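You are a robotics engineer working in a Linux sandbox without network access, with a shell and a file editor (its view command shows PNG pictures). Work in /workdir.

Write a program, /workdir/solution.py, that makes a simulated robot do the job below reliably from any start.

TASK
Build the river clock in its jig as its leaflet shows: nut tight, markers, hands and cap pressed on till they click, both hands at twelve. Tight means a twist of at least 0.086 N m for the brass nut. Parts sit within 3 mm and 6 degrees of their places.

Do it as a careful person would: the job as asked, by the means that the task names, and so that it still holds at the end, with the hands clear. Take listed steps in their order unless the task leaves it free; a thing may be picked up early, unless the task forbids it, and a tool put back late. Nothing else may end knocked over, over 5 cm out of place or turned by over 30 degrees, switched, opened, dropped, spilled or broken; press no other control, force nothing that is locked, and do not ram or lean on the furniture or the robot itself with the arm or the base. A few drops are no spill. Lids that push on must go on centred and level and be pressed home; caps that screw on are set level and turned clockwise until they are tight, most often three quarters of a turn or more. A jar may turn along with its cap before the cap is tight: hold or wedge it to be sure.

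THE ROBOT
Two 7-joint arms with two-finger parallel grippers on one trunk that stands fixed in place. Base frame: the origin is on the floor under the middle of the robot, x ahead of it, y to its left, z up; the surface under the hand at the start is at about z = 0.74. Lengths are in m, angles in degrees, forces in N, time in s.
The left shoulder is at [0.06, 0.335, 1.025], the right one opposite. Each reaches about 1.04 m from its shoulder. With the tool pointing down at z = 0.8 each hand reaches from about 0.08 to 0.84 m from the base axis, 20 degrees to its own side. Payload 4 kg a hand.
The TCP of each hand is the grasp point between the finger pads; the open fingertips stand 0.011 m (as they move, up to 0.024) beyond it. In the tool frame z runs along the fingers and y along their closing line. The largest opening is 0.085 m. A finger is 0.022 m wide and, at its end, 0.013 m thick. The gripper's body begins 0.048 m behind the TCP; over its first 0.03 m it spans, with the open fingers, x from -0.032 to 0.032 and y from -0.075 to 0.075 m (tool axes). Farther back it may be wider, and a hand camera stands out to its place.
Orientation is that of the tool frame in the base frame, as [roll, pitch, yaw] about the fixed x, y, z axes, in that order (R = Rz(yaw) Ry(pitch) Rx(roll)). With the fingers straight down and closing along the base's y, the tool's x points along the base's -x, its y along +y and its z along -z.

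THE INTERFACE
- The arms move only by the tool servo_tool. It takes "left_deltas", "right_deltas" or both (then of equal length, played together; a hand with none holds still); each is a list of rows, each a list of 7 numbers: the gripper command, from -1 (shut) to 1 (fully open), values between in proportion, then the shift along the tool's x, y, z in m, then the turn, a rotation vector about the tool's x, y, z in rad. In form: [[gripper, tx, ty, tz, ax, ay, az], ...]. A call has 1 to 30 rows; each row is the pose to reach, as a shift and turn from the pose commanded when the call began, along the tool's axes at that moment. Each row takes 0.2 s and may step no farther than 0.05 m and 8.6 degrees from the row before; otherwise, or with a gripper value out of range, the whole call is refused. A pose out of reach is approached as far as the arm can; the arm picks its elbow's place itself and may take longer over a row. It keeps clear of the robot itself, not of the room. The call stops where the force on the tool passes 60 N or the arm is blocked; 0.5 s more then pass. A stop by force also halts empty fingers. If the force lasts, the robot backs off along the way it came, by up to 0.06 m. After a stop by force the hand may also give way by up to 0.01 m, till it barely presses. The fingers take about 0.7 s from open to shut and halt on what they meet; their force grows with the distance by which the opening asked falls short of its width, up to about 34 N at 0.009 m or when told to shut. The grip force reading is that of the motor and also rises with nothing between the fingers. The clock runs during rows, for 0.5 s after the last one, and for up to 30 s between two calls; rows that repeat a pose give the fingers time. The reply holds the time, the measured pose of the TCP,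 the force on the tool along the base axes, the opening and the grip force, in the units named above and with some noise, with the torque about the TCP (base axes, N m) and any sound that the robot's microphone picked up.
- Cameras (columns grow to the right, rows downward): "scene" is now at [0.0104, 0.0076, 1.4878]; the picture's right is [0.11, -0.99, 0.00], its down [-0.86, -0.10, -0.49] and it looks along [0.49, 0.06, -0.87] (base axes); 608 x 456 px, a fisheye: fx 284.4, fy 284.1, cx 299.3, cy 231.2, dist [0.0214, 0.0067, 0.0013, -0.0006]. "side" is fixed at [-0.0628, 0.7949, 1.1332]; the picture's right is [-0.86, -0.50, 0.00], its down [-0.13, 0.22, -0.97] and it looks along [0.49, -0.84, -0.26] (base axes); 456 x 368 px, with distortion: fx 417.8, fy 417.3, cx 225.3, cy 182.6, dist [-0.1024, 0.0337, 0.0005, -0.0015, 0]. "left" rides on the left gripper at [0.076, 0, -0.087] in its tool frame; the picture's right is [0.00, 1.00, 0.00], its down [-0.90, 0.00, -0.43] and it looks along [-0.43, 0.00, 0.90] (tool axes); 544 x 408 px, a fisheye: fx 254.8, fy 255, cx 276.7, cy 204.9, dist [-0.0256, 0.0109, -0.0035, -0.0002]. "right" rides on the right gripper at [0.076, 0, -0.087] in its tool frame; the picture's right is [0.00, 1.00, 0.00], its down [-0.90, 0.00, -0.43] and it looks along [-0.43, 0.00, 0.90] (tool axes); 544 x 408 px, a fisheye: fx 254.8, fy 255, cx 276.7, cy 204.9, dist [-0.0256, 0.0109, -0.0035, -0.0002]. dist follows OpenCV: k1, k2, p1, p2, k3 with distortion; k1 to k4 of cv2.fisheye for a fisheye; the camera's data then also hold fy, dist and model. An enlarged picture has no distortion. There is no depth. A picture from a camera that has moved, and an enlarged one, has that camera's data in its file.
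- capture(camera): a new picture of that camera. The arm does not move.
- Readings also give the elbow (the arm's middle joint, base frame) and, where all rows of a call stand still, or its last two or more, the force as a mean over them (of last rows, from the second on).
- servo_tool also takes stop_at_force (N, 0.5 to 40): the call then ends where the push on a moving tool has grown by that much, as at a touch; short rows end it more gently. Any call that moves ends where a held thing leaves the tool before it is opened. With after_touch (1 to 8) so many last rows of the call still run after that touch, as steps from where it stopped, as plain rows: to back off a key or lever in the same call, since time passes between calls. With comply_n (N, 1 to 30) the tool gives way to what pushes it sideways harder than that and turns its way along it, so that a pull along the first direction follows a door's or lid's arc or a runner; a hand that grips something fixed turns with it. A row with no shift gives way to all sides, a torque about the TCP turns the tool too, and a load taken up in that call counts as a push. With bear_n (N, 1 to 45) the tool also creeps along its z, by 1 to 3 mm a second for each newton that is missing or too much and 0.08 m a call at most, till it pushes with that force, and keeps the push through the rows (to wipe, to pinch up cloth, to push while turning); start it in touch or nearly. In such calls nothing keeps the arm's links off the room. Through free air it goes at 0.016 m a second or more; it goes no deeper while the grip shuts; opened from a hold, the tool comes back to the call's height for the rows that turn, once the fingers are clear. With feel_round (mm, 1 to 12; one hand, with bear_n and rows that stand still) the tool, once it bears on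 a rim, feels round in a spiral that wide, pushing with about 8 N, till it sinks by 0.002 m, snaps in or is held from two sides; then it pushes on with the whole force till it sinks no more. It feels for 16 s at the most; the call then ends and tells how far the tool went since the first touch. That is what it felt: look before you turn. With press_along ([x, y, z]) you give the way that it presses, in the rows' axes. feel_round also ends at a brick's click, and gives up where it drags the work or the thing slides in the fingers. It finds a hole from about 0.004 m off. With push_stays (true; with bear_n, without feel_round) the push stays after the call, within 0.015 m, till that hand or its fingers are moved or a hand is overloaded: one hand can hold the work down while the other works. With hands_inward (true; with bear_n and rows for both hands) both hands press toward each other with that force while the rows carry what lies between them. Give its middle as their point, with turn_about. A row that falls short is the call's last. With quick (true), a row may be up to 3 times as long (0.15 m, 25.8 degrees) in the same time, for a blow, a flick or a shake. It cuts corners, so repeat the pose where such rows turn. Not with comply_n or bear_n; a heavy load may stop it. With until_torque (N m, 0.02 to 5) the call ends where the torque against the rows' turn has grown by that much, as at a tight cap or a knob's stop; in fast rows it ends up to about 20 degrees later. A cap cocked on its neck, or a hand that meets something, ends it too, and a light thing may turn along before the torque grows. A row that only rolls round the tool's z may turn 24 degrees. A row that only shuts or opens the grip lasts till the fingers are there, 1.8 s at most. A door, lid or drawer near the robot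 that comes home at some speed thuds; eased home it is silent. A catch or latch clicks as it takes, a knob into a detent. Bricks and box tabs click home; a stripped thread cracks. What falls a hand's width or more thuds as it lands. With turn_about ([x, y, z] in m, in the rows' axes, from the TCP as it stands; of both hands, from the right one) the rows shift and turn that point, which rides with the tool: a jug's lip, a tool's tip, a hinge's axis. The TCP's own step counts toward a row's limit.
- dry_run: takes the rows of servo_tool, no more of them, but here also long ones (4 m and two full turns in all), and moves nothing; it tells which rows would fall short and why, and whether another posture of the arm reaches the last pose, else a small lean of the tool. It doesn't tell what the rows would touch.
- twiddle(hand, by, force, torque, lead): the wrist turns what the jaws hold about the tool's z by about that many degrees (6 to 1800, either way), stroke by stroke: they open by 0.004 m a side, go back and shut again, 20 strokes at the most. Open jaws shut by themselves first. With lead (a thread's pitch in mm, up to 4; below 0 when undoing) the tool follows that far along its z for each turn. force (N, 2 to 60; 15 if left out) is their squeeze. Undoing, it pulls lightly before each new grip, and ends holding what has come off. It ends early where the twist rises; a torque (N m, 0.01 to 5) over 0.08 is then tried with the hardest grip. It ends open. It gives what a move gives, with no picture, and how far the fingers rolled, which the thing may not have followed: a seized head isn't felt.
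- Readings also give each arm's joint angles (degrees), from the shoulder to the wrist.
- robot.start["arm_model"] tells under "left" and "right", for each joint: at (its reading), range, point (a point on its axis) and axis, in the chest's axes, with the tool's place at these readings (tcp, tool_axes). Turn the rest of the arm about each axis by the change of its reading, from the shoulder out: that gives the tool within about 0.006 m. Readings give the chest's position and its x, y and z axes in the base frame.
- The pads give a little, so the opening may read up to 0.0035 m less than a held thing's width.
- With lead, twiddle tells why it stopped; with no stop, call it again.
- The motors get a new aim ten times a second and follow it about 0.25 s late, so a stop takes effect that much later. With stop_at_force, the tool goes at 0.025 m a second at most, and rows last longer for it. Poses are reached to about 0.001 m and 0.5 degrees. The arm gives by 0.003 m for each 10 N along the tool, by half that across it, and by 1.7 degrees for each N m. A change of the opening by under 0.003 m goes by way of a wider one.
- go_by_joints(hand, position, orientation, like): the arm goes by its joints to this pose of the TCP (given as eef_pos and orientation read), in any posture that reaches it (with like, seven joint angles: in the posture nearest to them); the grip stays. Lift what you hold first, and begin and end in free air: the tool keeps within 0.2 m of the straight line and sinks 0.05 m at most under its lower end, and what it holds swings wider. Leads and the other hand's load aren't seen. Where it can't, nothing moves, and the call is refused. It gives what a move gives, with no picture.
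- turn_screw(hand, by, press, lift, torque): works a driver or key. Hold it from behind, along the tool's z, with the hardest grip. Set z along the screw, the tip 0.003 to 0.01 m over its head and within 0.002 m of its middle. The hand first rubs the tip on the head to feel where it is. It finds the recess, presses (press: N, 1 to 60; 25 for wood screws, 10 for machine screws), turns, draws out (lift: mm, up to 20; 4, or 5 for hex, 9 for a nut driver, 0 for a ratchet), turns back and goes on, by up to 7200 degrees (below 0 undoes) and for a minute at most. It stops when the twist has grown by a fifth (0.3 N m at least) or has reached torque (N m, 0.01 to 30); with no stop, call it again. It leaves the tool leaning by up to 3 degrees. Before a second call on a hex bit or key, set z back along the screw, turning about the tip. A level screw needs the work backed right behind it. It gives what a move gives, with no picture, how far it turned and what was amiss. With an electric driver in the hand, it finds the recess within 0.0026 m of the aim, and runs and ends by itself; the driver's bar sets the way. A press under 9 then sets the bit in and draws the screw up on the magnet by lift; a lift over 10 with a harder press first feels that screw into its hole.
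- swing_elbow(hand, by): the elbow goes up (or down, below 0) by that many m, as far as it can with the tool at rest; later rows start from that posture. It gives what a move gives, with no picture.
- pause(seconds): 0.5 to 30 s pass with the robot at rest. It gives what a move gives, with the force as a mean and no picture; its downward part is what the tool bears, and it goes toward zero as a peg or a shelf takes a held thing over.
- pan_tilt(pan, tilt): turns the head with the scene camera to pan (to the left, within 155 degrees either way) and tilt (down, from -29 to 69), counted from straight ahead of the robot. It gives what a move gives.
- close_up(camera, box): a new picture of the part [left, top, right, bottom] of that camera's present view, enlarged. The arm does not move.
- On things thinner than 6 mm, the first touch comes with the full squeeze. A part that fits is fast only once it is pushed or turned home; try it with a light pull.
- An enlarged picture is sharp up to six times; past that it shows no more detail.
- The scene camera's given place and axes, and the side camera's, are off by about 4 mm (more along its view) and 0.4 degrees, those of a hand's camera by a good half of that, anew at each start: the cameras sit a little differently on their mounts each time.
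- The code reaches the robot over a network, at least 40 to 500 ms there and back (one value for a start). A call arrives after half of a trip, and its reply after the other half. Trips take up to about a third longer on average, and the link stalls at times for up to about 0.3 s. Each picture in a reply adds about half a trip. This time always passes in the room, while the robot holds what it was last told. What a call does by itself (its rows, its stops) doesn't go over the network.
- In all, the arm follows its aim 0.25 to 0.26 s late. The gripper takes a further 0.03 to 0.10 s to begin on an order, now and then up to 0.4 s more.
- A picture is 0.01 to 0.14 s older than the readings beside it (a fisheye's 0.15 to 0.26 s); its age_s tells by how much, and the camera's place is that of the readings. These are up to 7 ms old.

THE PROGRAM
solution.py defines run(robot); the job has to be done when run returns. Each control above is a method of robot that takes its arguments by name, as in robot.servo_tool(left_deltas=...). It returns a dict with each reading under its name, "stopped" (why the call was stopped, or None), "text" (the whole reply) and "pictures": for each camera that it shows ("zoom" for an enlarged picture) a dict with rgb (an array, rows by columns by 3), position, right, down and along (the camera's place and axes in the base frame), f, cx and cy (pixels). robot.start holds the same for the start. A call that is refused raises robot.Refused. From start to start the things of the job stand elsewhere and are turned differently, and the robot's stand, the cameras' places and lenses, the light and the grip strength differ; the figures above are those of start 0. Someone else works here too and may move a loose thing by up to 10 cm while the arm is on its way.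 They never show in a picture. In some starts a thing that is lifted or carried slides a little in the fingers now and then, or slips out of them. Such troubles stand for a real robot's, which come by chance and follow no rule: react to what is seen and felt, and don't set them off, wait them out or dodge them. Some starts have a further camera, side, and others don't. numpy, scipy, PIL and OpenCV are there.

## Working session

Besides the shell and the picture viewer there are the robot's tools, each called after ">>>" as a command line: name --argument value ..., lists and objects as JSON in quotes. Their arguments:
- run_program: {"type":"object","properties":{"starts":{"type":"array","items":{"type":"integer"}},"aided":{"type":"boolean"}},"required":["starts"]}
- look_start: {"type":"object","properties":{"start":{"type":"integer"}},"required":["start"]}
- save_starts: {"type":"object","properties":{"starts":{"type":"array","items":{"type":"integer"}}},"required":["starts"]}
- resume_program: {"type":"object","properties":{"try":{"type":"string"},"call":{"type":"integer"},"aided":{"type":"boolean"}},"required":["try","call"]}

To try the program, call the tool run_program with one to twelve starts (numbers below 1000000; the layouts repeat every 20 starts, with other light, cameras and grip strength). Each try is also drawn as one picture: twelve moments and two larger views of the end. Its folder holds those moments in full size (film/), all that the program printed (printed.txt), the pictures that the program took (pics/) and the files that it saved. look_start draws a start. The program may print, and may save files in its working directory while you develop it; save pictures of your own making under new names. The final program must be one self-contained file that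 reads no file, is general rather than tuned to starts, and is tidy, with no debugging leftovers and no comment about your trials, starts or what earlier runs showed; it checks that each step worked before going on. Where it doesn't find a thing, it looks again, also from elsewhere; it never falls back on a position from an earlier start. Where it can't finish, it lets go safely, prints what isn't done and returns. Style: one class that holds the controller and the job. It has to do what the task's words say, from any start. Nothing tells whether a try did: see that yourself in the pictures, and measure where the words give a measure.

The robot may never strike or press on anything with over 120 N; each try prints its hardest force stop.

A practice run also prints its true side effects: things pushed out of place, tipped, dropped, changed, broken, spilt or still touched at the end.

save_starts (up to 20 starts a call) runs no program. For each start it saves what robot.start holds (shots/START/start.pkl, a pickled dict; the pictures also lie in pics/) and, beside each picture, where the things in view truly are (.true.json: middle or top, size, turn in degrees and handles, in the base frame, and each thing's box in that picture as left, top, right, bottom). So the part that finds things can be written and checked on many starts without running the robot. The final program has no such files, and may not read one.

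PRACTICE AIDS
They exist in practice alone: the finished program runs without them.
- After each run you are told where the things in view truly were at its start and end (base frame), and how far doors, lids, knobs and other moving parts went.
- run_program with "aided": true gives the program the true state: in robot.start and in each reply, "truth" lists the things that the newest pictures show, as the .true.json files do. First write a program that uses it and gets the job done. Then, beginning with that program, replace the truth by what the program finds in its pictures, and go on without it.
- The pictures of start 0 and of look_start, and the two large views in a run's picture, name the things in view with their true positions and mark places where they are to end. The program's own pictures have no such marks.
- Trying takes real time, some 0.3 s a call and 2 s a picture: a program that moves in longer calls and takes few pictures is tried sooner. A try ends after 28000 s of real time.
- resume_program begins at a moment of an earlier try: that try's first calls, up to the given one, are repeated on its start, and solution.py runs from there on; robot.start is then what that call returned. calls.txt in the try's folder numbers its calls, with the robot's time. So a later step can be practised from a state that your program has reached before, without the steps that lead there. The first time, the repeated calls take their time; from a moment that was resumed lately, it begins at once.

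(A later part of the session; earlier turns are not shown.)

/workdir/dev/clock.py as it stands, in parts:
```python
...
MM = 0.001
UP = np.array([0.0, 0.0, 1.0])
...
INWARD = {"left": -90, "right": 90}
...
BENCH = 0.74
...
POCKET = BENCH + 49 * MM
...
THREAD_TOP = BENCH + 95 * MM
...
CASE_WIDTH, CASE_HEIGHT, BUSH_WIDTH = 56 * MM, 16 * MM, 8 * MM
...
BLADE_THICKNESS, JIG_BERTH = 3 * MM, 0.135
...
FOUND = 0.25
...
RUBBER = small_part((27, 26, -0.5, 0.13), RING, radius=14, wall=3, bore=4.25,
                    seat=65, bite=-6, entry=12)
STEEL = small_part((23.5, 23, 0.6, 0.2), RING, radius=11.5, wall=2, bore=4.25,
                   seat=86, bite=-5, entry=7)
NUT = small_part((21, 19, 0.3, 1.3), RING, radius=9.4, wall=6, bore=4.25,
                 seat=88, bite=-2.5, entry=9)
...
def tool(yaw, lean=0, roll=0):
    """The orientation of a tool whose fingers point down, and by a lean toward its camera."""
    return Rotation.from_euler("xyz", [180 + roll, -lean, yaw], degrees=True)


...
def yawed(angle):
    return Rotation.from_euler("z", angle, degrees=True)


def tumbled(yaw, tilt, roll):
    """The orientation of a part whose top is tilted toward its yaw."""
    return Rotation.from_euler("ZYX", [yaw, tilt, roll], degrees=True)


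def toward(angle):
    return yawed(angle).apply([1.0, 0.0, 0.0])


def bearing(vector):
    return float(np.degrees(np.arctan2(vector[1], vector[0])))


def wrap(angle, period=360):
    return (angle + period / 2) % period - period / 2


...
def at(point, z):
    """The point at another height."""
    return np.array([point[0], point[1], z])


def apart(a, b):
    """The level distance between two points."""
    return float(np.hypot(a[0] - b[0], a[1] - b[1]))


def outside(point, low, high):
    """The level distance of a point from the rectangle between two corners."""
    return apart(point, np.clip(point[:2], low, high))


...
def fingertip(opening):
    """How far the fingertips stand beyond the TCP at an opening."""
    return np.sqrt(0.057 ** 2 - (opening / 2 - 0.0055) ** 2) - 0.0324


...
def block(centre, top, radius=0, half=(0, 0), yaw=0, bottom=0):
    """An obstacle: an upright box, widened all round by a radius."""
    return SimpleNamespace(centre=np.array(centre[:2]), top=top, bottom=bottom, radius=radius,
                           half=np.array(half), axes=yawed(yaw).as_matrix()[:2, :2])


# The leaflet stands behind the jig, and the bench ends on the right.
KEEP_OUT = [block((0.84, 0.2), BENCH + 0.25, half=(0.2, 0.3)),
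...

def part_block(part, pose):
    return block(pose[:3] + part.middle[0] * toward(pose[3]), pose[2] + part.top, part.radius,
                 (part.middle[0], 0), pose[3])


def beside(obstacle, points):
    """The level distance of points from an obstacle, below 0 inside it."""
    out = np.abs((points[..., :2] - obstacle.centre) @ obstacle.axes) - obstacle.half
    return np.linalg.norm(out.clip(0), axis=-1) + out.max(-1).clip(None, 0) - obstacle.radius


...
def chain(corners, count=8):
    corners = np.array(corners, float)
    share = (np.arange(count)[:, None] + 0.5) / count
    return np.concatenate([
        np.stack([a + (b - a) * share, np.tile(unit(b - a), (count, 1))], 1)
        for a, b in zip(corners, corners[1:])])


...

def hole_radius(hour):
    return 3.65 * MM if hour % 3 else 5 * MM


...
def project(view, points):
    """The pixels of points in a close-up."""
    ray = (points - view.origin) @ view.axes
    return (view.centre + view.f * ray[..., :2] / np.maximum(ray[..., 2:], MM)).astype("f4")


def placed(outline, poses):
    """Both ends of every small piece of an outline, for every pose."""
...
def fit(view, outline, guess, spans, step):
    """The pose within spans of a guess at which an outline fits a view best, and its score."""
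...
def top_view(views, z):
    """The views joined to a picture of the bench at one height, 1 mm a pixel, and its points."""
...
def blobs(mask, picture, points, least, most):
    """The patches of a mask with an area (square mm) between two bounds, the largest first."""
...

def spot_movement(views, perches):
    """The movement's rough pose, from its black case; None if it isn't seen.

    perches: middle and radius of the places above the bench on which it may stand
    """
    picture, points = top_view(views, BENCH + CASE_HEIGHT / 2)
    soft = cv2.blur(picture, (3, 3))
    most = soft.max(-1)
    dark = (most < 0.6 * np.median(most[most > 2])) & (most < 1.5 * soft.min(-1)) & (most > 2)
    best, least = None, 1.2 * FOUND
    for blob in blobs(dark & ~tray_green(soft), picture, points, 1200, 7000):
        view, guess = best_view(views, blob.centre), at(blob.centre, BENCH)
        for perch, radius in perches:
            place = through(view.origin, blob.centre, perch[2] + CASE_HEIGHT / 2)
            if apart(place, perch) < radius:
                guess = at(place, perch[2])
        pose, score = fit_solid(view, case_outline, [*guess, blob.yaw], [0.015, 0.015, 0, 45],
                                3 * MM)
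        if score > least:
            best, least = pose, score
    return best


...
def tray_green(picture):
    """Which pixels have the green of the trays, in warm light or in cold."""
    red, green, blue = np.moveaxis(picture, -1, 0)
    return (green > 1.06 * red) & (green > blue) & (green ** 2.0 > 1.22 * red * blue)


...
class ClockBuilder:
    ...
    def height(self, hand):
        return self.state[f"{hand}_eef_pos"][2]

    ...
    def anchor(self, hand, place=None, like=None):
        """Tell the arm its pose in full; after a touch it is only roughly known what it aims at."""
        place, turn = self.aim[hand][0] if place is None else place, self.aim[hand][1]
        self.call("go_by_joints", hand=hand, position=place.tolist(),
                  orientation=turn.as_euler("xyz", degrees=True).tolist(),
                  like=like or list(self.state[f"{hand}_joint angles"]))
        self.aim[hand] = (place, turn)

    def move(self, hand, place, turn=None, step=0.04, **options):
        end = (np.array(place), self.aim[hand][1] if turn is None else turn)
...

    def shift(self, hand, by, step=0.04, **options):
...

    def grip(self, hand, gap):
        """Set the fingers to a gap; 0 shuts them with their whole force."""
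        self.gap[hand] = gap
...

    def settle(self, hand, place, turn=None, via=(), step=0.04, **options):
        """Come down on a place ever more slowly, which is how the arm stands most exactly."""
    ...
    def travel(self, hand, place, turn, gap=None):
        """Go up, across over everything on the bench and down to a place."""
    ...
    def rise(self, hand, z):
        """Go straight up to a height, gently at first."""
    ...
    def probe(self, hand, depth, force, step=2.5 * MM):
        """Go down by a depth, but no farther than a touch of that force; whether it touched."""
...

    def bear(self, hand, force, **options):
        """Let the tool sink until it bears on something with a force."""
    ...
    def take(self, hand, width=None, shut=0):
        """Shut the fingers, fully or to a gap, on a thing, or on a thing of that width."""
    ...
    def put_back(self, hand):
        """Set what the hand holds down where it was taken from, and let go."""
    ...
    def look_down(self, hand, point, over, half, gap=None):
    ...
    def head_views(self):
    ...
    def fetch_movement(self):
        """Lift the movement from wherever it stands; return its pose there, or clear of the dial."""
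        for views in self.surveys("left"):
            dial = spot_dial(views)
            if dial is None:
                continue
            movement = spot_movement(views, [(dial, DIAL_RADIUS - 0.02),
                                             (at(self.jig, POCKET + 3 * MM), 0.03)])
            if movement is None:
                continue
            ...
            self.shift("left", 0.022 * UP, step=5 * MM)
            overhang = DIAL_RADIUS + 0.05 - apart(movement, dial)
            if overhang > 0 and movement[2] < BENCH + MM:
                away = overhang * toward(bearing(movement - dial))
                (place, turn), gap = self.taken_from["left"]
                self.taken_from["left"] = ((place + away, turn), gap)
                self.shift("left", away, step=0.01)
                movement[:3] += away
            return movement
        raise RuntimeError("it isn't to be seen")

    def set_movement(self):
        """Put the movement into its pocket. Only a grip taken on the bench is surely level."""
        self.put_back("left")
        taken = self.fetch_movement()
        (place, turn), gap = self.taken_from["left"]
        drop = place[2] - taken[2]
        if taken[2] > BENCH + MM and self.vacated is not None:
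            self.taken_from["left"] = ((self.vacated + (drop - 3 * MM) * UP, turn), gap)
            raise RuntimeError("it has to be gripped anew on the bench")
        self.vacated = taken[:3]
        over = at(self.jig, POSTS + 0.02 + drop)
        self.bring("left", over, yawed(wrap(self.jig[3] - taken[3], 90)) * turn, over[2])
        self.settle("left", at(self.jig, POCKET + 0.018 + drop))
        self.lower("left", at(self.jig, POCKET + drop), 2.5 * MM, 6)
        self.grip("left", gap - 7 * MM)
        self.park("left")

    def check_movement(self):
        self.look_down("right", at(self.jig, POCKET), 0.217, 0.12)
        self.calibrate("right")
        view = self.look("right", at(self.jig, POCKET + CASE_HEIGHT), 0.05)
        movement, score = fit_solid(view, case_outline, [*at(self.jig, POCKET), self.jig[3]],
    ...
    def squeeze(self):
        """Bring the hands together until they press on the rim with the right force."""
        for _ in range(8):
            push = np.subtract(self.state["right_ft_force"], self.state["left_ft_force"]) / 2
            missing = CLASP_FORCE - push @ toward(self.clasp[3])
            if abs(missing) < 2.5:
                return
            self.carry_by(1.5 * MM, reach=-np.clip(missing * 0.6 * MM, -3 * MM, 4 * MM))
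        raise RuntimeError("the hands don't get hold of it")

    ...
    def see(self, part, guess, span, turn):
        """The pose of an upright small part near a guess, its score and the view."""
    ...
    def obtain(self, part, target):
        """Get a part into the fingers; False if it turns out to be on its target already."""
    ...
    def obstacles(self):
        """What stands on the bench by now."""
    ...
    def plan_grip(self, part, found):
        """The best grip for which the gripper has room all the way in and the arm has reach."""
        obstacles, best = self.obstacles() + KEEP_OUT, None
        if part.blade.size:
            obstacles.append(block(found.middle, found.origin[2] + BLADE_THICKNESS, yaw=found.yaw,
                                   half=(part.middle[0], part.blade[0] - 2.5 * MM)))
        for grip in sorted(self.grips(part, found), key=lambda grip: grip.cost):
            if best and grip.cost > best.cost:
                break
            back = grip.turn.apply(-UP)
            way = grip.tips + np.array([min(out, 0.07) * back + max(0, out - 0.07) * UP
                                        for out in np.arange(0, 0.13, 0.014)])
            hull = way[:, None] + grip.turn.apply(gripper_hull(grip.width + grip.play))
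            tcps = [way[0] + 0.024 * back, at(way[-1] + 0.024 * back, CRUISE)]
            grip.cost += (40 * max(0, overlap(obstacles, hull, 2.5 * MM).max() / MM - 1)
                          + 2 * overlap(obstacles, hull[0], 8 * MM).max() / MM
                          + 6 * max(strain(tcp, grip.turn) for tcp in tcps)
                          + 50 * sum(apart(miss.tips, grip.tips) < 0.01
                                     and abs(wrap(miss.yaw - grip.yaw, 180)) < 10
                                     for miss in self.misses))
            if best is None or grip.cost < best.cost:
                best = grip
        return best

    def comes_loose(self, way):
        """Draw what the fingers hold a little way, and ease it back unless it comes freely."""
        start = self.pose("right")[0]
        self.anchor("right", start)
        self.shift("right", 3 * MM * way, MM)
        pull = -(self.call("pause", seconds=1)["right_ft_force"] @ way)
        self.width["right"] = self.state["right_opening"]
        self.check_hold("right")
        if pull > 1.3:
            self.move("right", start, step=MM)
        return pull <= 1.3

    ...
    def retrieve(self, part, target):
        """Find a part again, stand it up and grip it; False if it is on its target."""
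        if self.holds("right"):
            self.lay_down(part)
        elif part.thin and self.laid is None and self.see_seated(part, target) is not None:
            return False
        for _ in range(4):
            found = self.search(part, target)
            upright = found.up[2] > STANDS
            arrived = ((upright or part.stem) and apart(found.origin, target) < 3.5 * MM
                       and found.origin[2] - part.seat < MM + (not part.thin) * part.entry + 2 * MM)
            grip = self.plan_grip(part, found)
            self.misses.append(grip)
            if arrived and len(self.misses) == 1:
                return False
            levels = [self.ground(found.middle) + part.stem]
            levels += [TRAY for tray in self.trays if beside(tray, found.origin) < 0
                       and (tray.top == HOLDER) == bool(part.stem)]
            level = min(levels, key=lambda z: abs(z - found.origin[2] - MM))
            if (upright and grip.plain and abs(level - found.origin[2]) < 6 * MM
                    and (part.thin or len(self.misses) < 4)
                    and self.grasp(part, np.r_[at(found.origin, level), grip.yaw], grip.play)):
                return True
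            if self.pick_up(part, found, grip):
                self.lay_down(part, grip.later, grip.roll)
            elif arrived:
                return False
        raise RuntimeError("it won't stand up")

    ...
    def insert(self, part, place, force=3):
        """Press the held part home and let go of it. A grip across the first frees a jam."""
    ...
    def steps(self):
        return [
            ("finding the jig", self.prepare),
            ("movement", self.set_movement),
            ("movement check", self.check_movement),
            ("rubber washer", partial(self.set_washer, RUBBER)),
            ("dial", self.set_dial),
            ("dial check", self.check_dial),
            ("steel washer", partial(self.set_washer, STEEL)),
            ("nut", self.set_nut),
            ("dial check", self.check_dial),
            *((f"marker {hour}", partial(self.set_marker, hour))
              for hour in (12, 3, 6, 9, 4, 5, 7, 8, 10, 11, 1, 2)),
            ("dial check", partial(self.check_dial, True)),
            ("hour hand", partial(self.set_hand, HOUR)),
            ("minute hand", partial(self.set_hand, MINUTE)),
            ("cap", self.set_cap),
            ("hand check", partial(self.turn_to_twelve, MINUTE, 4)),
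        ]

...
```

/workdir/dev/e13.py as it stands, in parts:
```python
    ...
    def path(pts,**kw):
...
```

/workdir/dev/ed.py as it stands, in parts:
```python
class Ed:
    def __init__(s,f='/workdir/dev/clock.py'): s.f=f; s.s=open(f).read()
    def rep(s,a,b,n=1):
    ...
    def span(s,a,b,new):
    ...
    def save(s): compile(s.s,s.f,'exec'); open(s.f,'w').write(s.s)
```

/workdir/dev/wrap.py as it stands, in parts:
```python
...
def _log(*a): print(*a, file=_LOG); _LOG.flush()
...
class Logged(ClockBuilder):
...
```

View /tmp/m50.png

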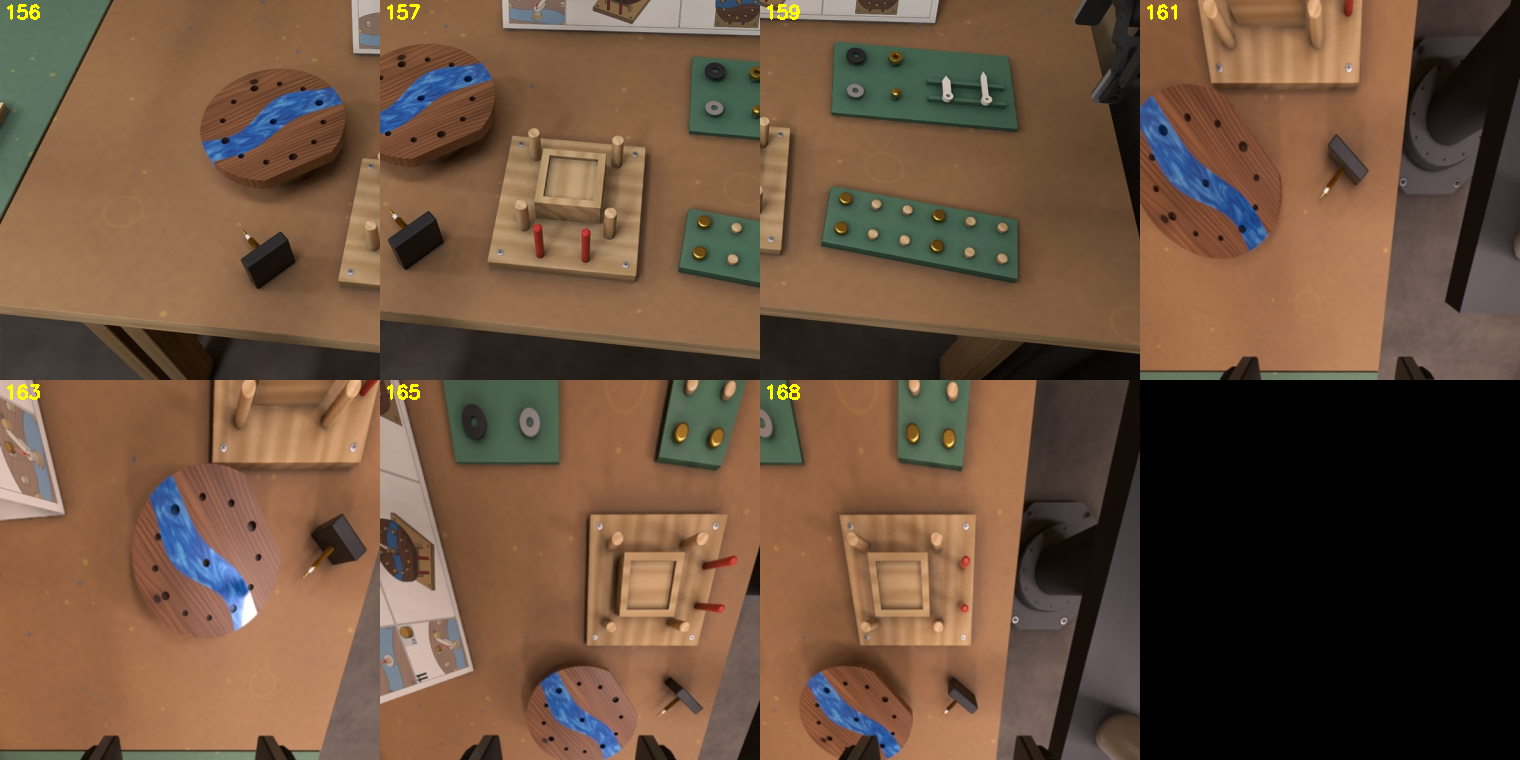

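```bash
cd /workdir; cat dev/ed.py; cat > /tmp/e.py <<'E'
import sys; sys.path.insert(0,'/workdir/dev')
from ed import Ed
e=Ed()
e.span('# The leaflet stands behind the jig','def part_block','''# The bench ends on the right.
KEEP_OUT = block((0.5, -0.7), BENCH + 0.8, half=(0.6, 0.23))


''')
e.rep('''def hole_radius(hour):''','''def toppled_outline(tilt):
    """The upper side of the case and the bush of a movement that has fallen toward its yaw."""
    half, high = CASE_WIDTH / 2, CASE_HEIGHT / 2
    corners = [(-half, -high), (half, -high), (half, high), (-half, high), (-half, -high)]
    edges = [chain([(-half, y, z) for y, z in corners])]
    edges += [chain([(0, y, high), (0, y, THREAD_TOP - POCKET - high)], 12)
              for y in (-BUSH_WIDTH / 2, BUSH_WIDTH / 2)]
    return np.concatenate(edges) @ tumbled(0, tilt, 0).as_matrix().T


def hole_radius(hour):''')
e.span('def spot_movement(views, perches):','        view, guess = best_view','''def spot_leaflet(views):
    """The leaflet that stands behind the jig, as a list with one obstacle if it is that near."""
    picture, points = top_view(views, BENCH)
    least = picture.min(-1)
    paper = (least > 1.6 * np.median(least)) & (points[..., 0] > 0.63)
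    paper = ndimage.binary_opening(paper, np.ones((3, 35)))
    foot = points[paper.argmax(0), np.arange(paper.shape[1]), :2][paper.any(0)]
    if len(foot) < 60:
        return []
    way = cv2.fitLine(foot.astype("f4") / MM, cv2.DIST_L1, 0, 0.01, 0.01).ravel()
    yaw = wrap(bearing(way) + 90, 180)
    return [block(at(way[2:] * MM, 0) + 0.1 * toward(yaw), BENCH + 0.25, half=(0.1, 0.4), yaw=yaw)]


def black_patches(views):
    picture, points = top_view(views, BENCH + CASE_HEIGHT / 2)
    soft = cv2.blur(picture, (3, 3))
    most = soft.max(-1)
    dark = (most < 0.6 * np.median(most[most > 2])) & (most < 1.5 * soft.min(-1)) & (most > 2)
    return blobs(dark & ~tray_green(soft), picture, points, 1200, 7000)


def spot_movement(views, perches):
    """The movement's rough pose, from its black case; None if it isn't seen.

    perches: middle and radius of the places above the bench on which it may stand
    """
    best, least = None, 1.2 * FOUND
    for blob in black_patches(views):
''')
e.rep('self.obstacles() + KEEP_OUT, None','[*self.obstacles(), *spot_leaflet(self.reference[0]), KEEP_OUT], None')
e.rep('''            arrived = ((upright or part.stem) and apart(found.origin, target) < 3.5 * MM
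''','''            arrived = ((upright or part.stem or part is NUT) and apart(found.origin, target) < 3.5 * MM
''')
e.rep('''                    and (part.thin or len(self.misses) < 4)
''','''                    and (part.thin or len(self.misses) < 4) and not (arrived and part is NUT)
''')
e.rep('''        """Lift the movement from wherever it stands; return its pose there, or clear of the dial."""''','''        """Lift the movement; return where it stood, or a place clear of the dial, or None."""''')
e.rep('''            return movement
        raise RuntimeError("it isn't to be seen")
''','''            return movement
        return None

    def tilt_movement_back(self):
        """Take a movement that lies on its side, and set it down so that it comes to its back."""
        for blob in black_patches(self.head_views()):
            if self.vacated is None or outside(blob.centre, (0.3, -0.1), (0.7, 0.45)):
                continue
            guess = at(blob.centre, BENCH + CASE_WIDTH / 2)
            view = self.look_down("left", guess, 0.25, 0.09, CASE_WIDTH + 0.019)
            pose, score = max((fit(view, toppled_outline(tilt), [*guess, 0], [0.03, 0.03, 0, 180],
                                   3 * MM) for tilt in (90, 118)), key=lambda pair: pair[1])
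            if score > 1.2 * FOUND:
                place = pose[:3] + fingertip(CASE_WIDTH) * UP
                self.travel("left", place + 0.05 * UP, tool(pose[3]))
                if not self.settle("left", place, stop_at_force=8):
                    raise RuntimeError("the fingers met something on their way down")
                self.take("left")
                self.travel("left", self.vacated + 0.07 * UP, tool(INWARD["left"], 40))
                self.probe("left", 0.04, 4)
                self.grip("left", CASE_WIDTH + 0.019)
                return True
        return False
''')
e.rep('''        taken = self.fetch_movement()
''','''        taken = self.fetch_movement()
        if taken is None:
            toppled = self.tilt_movement_back()
            self.views = []
            raise RuntimeError("it had fallen over" if toppled else "it isn't to be seen")
''')
e.save()
E
python3 /tmp/e.py; cat > /tmp/lf.py <<'E'
import sys,glob,cv2,numpy as np
sys.path.insert(0,'/tmp'); from tops import *
ims=[]
for d in sorted(glob.glob('/workdir/runs/047_*'))+sorted(glob.glob('/workdir/runs/051_*')):
    fs=sorted(glob.glob(d+'/pics/*_zoom.png'))[:3]; vs=[view(f) for f in fs]
    pic,pts=C.top_view(vs,C.BENCH); L=C.spot_leaflet(vs)
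    im=pic.clip(0,255).astype('u1')
    if L: im[np.abs(C.beside(L[0],pts))<0.002]=(255,0,255)
    ims.append(cv2.resize(im[::-1,::-1,::-1][:255],(380,97),interpolation=cv2.INTER_AREA))
top=np.vstack([np.hstack(ims[i:i+4]) for i in range(0,20,4)])
fs=sorted(glob.glob('/workdir/runs/050_start50/pics/*_zoom.png'))[-7:]
bl=C.black_patches([view(f) for f in fs[:3]]); print([(b.centre.round(3),b.area) for b in bl])
b=[b for b in bl if not C.outside(b.centre,(0.3,-0.1),(0.7,0.45))][0]; row=[]
for f in fs[3:]:
    v=view(f); g=C.at(b.centre,C.BENCH+.028); r=[(*C.fit(v,C.toppled_outline(t),[*g,0],[.03,.03,0,180],.003),t) for t in (90,118)]; print(r)
    p,s,t=max(r,key=lambda x:x[1]); uv=C.project(v,C.placed(C.toppled_outline(t),p[None]))[0,:,0]; im=v.rgb[...,::-1].copy()
    for q in uv: cv2.circle(im,tuple(q.astype(int)),1,(255,0,255),-1)
    c=uv.mean(0); row.append(cv2.warpAffine(im,np.array([[2,0,190-2*c[0]],[0,2,150-2*c[1]]]),(380,300)))
cv2.imwrite('/tmp/m.png',np.vstack([top,np.hstack(row)]))
E
python3 /tmp/lf.py
```

```text
class Ed:
    def __init__(s,f='/workdir/dev/clock.py'): s.f=f; s.s=open(f).read()
    def rep(s,a,b,n=1):
        assert s.s.count(a)==n,(a,s.s.count(a)); s.s=s.s.replace(a,b)
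    def span(s,a,b,new):
        i=s.s.index(a); j=s.s.index(b,i); s.s=s.s[:i]+new+s.s[j:]
    def save(s): compile(s.s,s.f,'exec'); open(s.f,'w').write(s.s)
[(array([0.283, 0.15 , 0.748]), 5962), (array([ 0.282, -0.13 ,  0.748]), 3677), (array([0.283, 0.472, 0.748]), 3087)]Traceback (most recent call last):
  File "/tmp/lf.py", line 13, in <module>
    b=[b for b in bl if not C.outside(b.centre,(0.3,-0.1),(0.7,0.45))][0]; row=[]
      ~~~~~~~~~~~~~~~~~~~~~~~~~~~~~~~~~~~~~~~~~~~~~~~~~~~~~~~~~~~~~~~~^^^
IndexError: list index out of range
```

View /tmp/m.png

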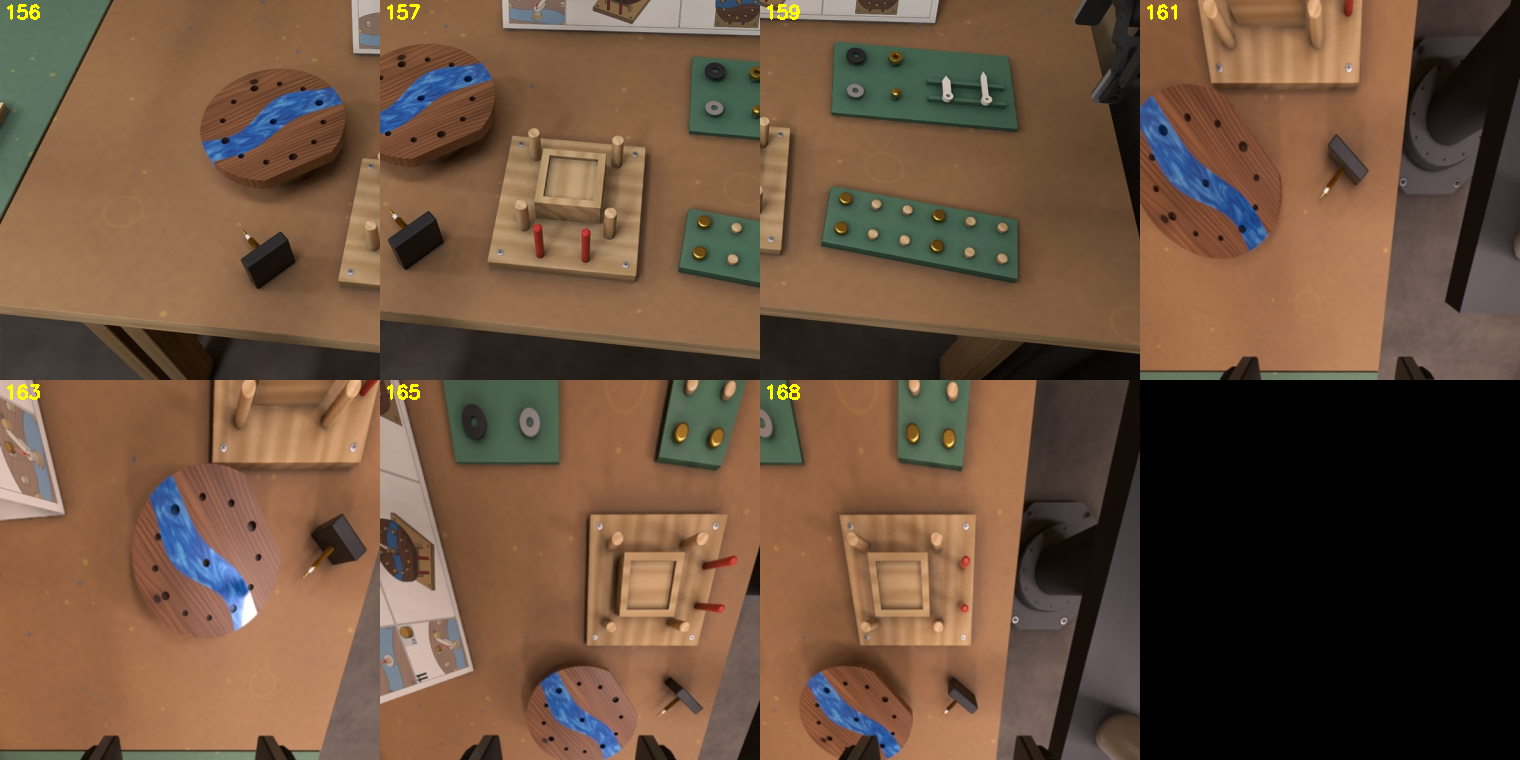

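```bash
cd /workdir; python3 - <<'E'
import sys,glob,cv2,numpy as np
sys.path.insert(0,'/tmp'); from tops import *
fs=sorted(glob.glob('/workdir/runs/050_start50/pics/*_zoom.png'))[-7:]
pic,pts=C.top_view([view(f) for f in fs[:3]],C.BENCH+.008)
i,j=int(393-270),int(255+460)
print(pic[i-24:i+36:6,j].round(), np.median(pic.max(-1)))
E
```

```text
[[23. 15. 10.]
 [24. 15. 10.]
 [24. 18. 11.]
 [24. 17. 12.]
 [24. 17. 10.]
 [21. 17. 12.]
 [48. 45. 47.]
 [47. 44. 45.]
 [48. 46. 46.]
 [50. 45. 44.]] 125.0
```

```bash
cd /workdir; cat > /tmp/e.py <<'E'
import sys; sys.path.insert(0,'/workdir/dev')
from ed import Ed
e=Ed()
e.rep('''    dark = (most < 0.6 * np.median(most[most > 2])) & (most < 1.5 * soft.min(-1)) & (most > 2)
''','''    usual = np.median(most[most > 2])
    dark = (most < 0.6 * usual) & (most < 1.5 * soft.min(-1) + 0.12 * usual) & (most > 2)
''')
e.save()
E
python3 /tmp/e.py; python3 /tmp/lf.py; python3 - <<'E'
import sys,glob,cv2,numpy as np
sys.path.insert(0,'/tmp'); from tops import *
for d in sorted(glob.glob('/workdir/runs/047_*'))+sorted(glob.glob('/workdir/runs/051_*')):
    vs=[view(f) for f in sorted(glob.glob(d+'/pics/*_zoom.png'))[:3]]
    print(d[-4:],C.spot_movement(vs,[]).round(3)[:2],[b.area for b in C.black_patches(vs) if b.centre[0]>0.3],end='; ')
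E
```

```text
[(array([ 0.282, -0.344,  0.748]), 3395), (array([0.283, 0.472, 0.748]), 3087), (array([0.399, 0.245, 0.748]), 2979), (array([ 0.573, -0.446,  0.748]), 2848)]
[(array([ 0.37826096,  0.24126169,  0.768     , 48.24110454]), 0.45853033661842346, 90), (array([ 0.37901096,  0.24126169,  0.768     , 47.99646464]), 0.3611718714237213, 118)]
[(array([ 0.38126096,  0.23938669,  0.768     , 48.24110454]), 0.4506901204586029, 90), (array([ 0.37151096,  0.23038669,  0.768     , 53.68025651]), 0.2854517102241516, 118)]
[(array([ 0.38013596,  0.23901169,  0.768     , 48.24110454]), 0.4768311679363251, 90), (array([ 0.38238596,  0.24051169,  0.768     , 70.10009968]), 0.42345157265663147, 118)]
[(array([ 0.37788596,  0.23938669,  0.768     , 47.07866829]), 0.3765910267829895, 90), (array([  0.39776096,   0.23188669,   0.768     , 129.46414805]), 0.2603946328163147, 118)]
1000 [0.384 0.286] [3168]; 1001 [0.377 0.273] [6211, 3429, 1321]; 1002 [0.394 0.272] [3700, 2460, 2447]; 1003 [0.428 0.222] [6629, 3629]; 1004 [0.371 0.289] [3580, 3552, 2169, 1479]; 1005 [0.38  0.261] [4886, 3537, 1536]; 1006 [0.385 0.244] [3277, 1763]; 1007 [0.381 0.242] [3408]; 1008 [0.361 0.272] [3603, 1259]; 1009 [0.381 0.219] [3621, 2764, 2561]; 2010 [0.371 0.252] [3580]; 2011 [0.352 0.212] [3616]; 2012 [0.376 0.212] [3612, 2772]; 2013 [0.373 0.229] [5156, 3490]; 2014 [0.397 0.276] [4962, 3505, 1475]; 2015 [0.386 0.25 ] [3466, 2610]; 2016 [0.393 0.28 ] [3576, 3274]; 2017 [0.404 0.283] [3494, 2316]; 2018 [0.458 0.22 ] [3609]; 2019 [0.392 0.228] [3477, 3348]; 
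```

View /tmp/m.png

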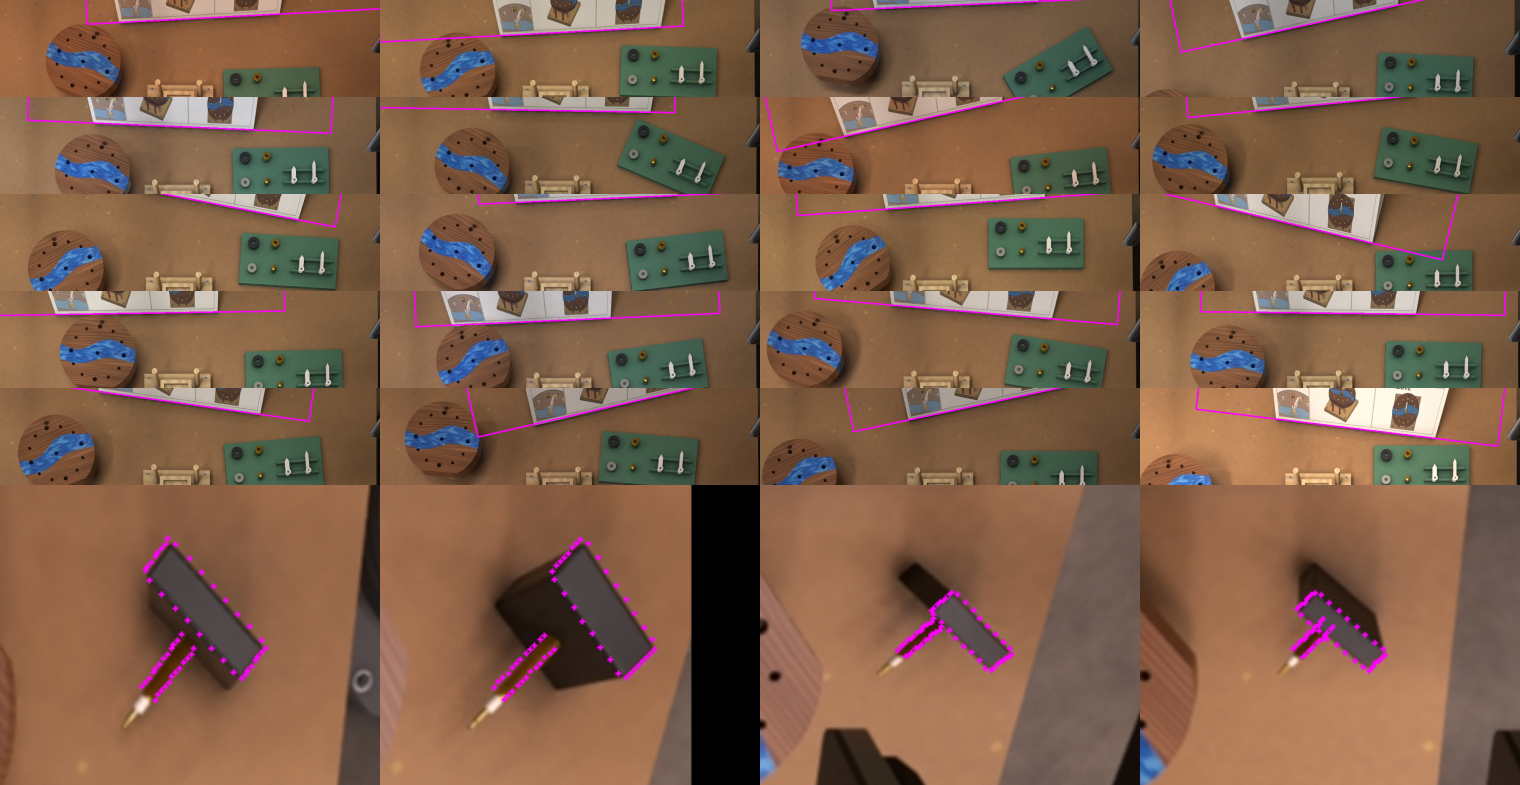

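```bash
cd /workdir; cat > /tmp/e.py <<'E'
import sys; sys.path.insert(0,'/workdir/dev')
from ed import Ed
e=Ed()
e.rep('''def black_patches(views):
''','''def black_patches(views, tint=0):
    """Patches as large and as black as the movement's case; in a shadow it takes on a tint."""
''')
e.rep('+ 0.12 * usual)','+ tint * usual)')
e.rep('black_patches(self.head_views())','black_patches(self.head_views(), 0.12)')
e.span('    way = cv2.fitLine','\n\ndef black_patches','''    way = cv2.fitLine(foot.astype("f4"), cv2.DIST_L1, 0, 1e-5, 1e-4).ravel()
    ends = (foot[[0, -1]] - way[2:]) @ way[:2]
    yaw = wrap(bearing(way) + 90, 180)
    middle = at(way[2:] + ends.mean() * way[:2], BENCH) + 0.1 * toward(yaw)
    return [block(middle, BENCH + 0.25, half=(0.1, np.ptp(ends) / 2 + 0.01), yaw=yaw)]
''')
e.save()
E
python3 /tmp/e.py; sed -i 's/black_patches(\[view(f) for f in fs\[:3\]\])/black_patches([view(f) for f in fs[:3]],.12)/' /tmp/lf.py; python3 /tmp/lf.py >/dev/null
cat > /tmp/t.py <<'E'
import os
_n = int(os.getcwd().split('start')[-1]) if 'start' in os.getcwd() else 0
_steps = Logged.steps
def _pinch_test(self, part):
    rest = self.jig[:3] + yawed(self.jig[3]).apply([-0.06, JIG_BERTH, 0]); width = 2 * part.radius
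    self.obtain(part, None)
    self.travel('right', rest + 0.04 * UP, tool(90)); self.probe('right', 0.03, 3); self.grip('right', width + 0.011)
    rng = np.random.default_rng(_n); pose = np.r_[rest, 90]
    variants = list(itertools.product([(0, 0), (10, 7), (10, 10), (3, 7)], (3.5, 7), (4, 7)))
    for rep in range(3):
        for k in rng.permutation(len(variants)):
            (lean, off), down, shut = variants[k]
            if self.state['t'] > 1500: return
            try:
                self.gap['right'] = width + 0.011
                self.settle('right', at(self.aim['right'][0], BENCH + 0.055), tool(90)); self.anchor('right', pose[:3] + 0.055 * UP)
                pose, score, view = self.see(part, pose, 0.014, 0)
                if score < FOUND: _log('PINCH lost'); return
                turn = tool(90, lean); corner = turn.apply([-off * MM, 0, fingertip(width)])
                self.settle('right', pose[:3] + 4 * MM * UP - corner, turn)
                self.bear('right', 8); self.shift('right', -down * MM * UP)
                f0 = self.state['right_ft_force'][2]
                self.grip('right', width - shut * MM)
                o1, f1, z1 = self.state['right_opening'], self.state['right_ft_force'][2], self.height('right')
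                start = self.aim['right'][0]
                with suppress(RuntimeError): self.rise('right', start[2] + 0.025)
                o2, g2 = self.state['right_opening'], self.state['right_grasp_force']
                _log(f'PINCH {lean} {off} {down} {shut} : f0 {f0:.1f} f1 {f1:.1f} z {z1*1000:.1f} o1 {o1*1000:.1f} o2 {o2*1000:.1f} g {g2:.1f}')
                if o2 > width - shut * MM + 1.2 * MM: self.move('right', start + (down + 2) * MM * UP, step=0.006)
                self.grip('right', width + 0.011)
            except RuntimeError as e: _log('PINCH error', e)
def _topple_test(self):
    for k in range(5):
        taken = self.fetch_movement(); self.vacated = taken[:3] if self.vacated is None else self.vacated
        if taken is None: return
        yaw = [-90, -20, -140, -60, -110][(k + _n) % 5]
        self.travel('left', self.vacated + 0.07 * UP, tool(yaw, 66 if k % 2 else -50 ))
        self.move('left', self.aim['left'][0], tool(yaw, 82 if k % 2 else -76)); self.grip('left', 0.08); self.move('left', self.aim['left'][0] + 0.05 * UP, tool(yaw, 66 if k % 2 else -50))
        _log('TOPPLED'); self.views = []
        for _ in range(4):
            taken = self.fetch_movement()
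            if taken is not None: _log('UPRIGHT'); self.put_back('left'); break
            _log('TILT BACK', self.tilt_movement_back()); self.views = []
def _sel(self):
    s = _steps(self)
    if _n == 2018: return s[:4]
    if _n < 60: return s
    if _n < 80: return s[:3] + [('pinch', partial(_pinch_test, self, RUBBER if _n == 69 else STEEL))]
    if _n < 100: return s[:1] + [('topple', partial(_topple_test, self))] + s[1:3]
    return s
Logged.steps = _sel
if _n < 60:
    TRIES = 9; DROP = '^(hour hand|minute hand|cap)$'; DROPS.update({'hour hand': 3, 'minute hand': 3, 'cap': 1})
elif _n < 100: TRIES = 2
_attempt = Logged.attempt
def _att(self, name, step):
    def timed():
        if self.state['t'] > 2000 and not name.startswith('clear'): raise RuntimeError('test time is over')
        step()
    return _attempt(self, name, timed)
Logged.attempt = _att
E
EXTRA=/tmp/t.py python3 dev/mk.py 0 -; python3 -c "import solution"
```

```text
(no output)
```

View /tmp/m.png

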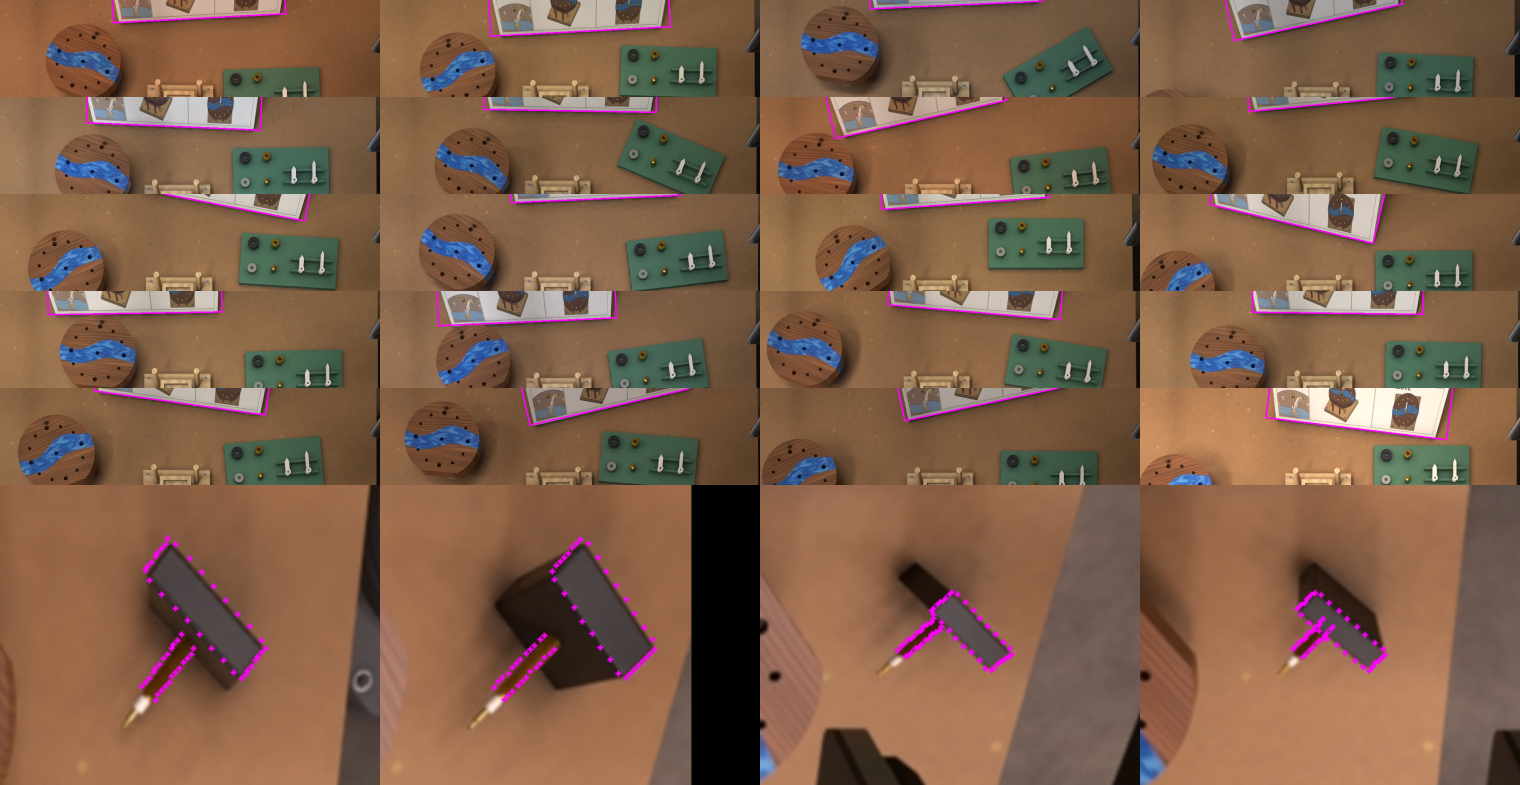

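```bash
cd /workdir; sed -i 's/66 if k % 2 else -50 */60/g; s/82 if k % 2 else -76/84/; s/\[-90, -20, -140, -60, -110\]/[-90, -50, -75, -60, -100]/; s/self.vacated + 0.07 \* UP, tool(yaw/self.vacated + (0.06 + 0.01 * k) * UP, tool(yaw/' /tmp/t.py; EXTRA=/tmp/t.py python3 dev/mk.py 0 -; python3 -c "import solution"; grep -n "tool(yaw, " /tmp/t.py | cut -c1-220
```

```text
37:        self.travel('left', self.vacated + (0.06 + 0.01 * k) * UP, tool(yaw, 60))
38:        self.move('left', self.aim['left'][0], tool(yaw, 84)); self.grip('left', 0.08); self.move('left', self.aim['left'][0] + 0.05 * UP, tool(yaw, 60))
```

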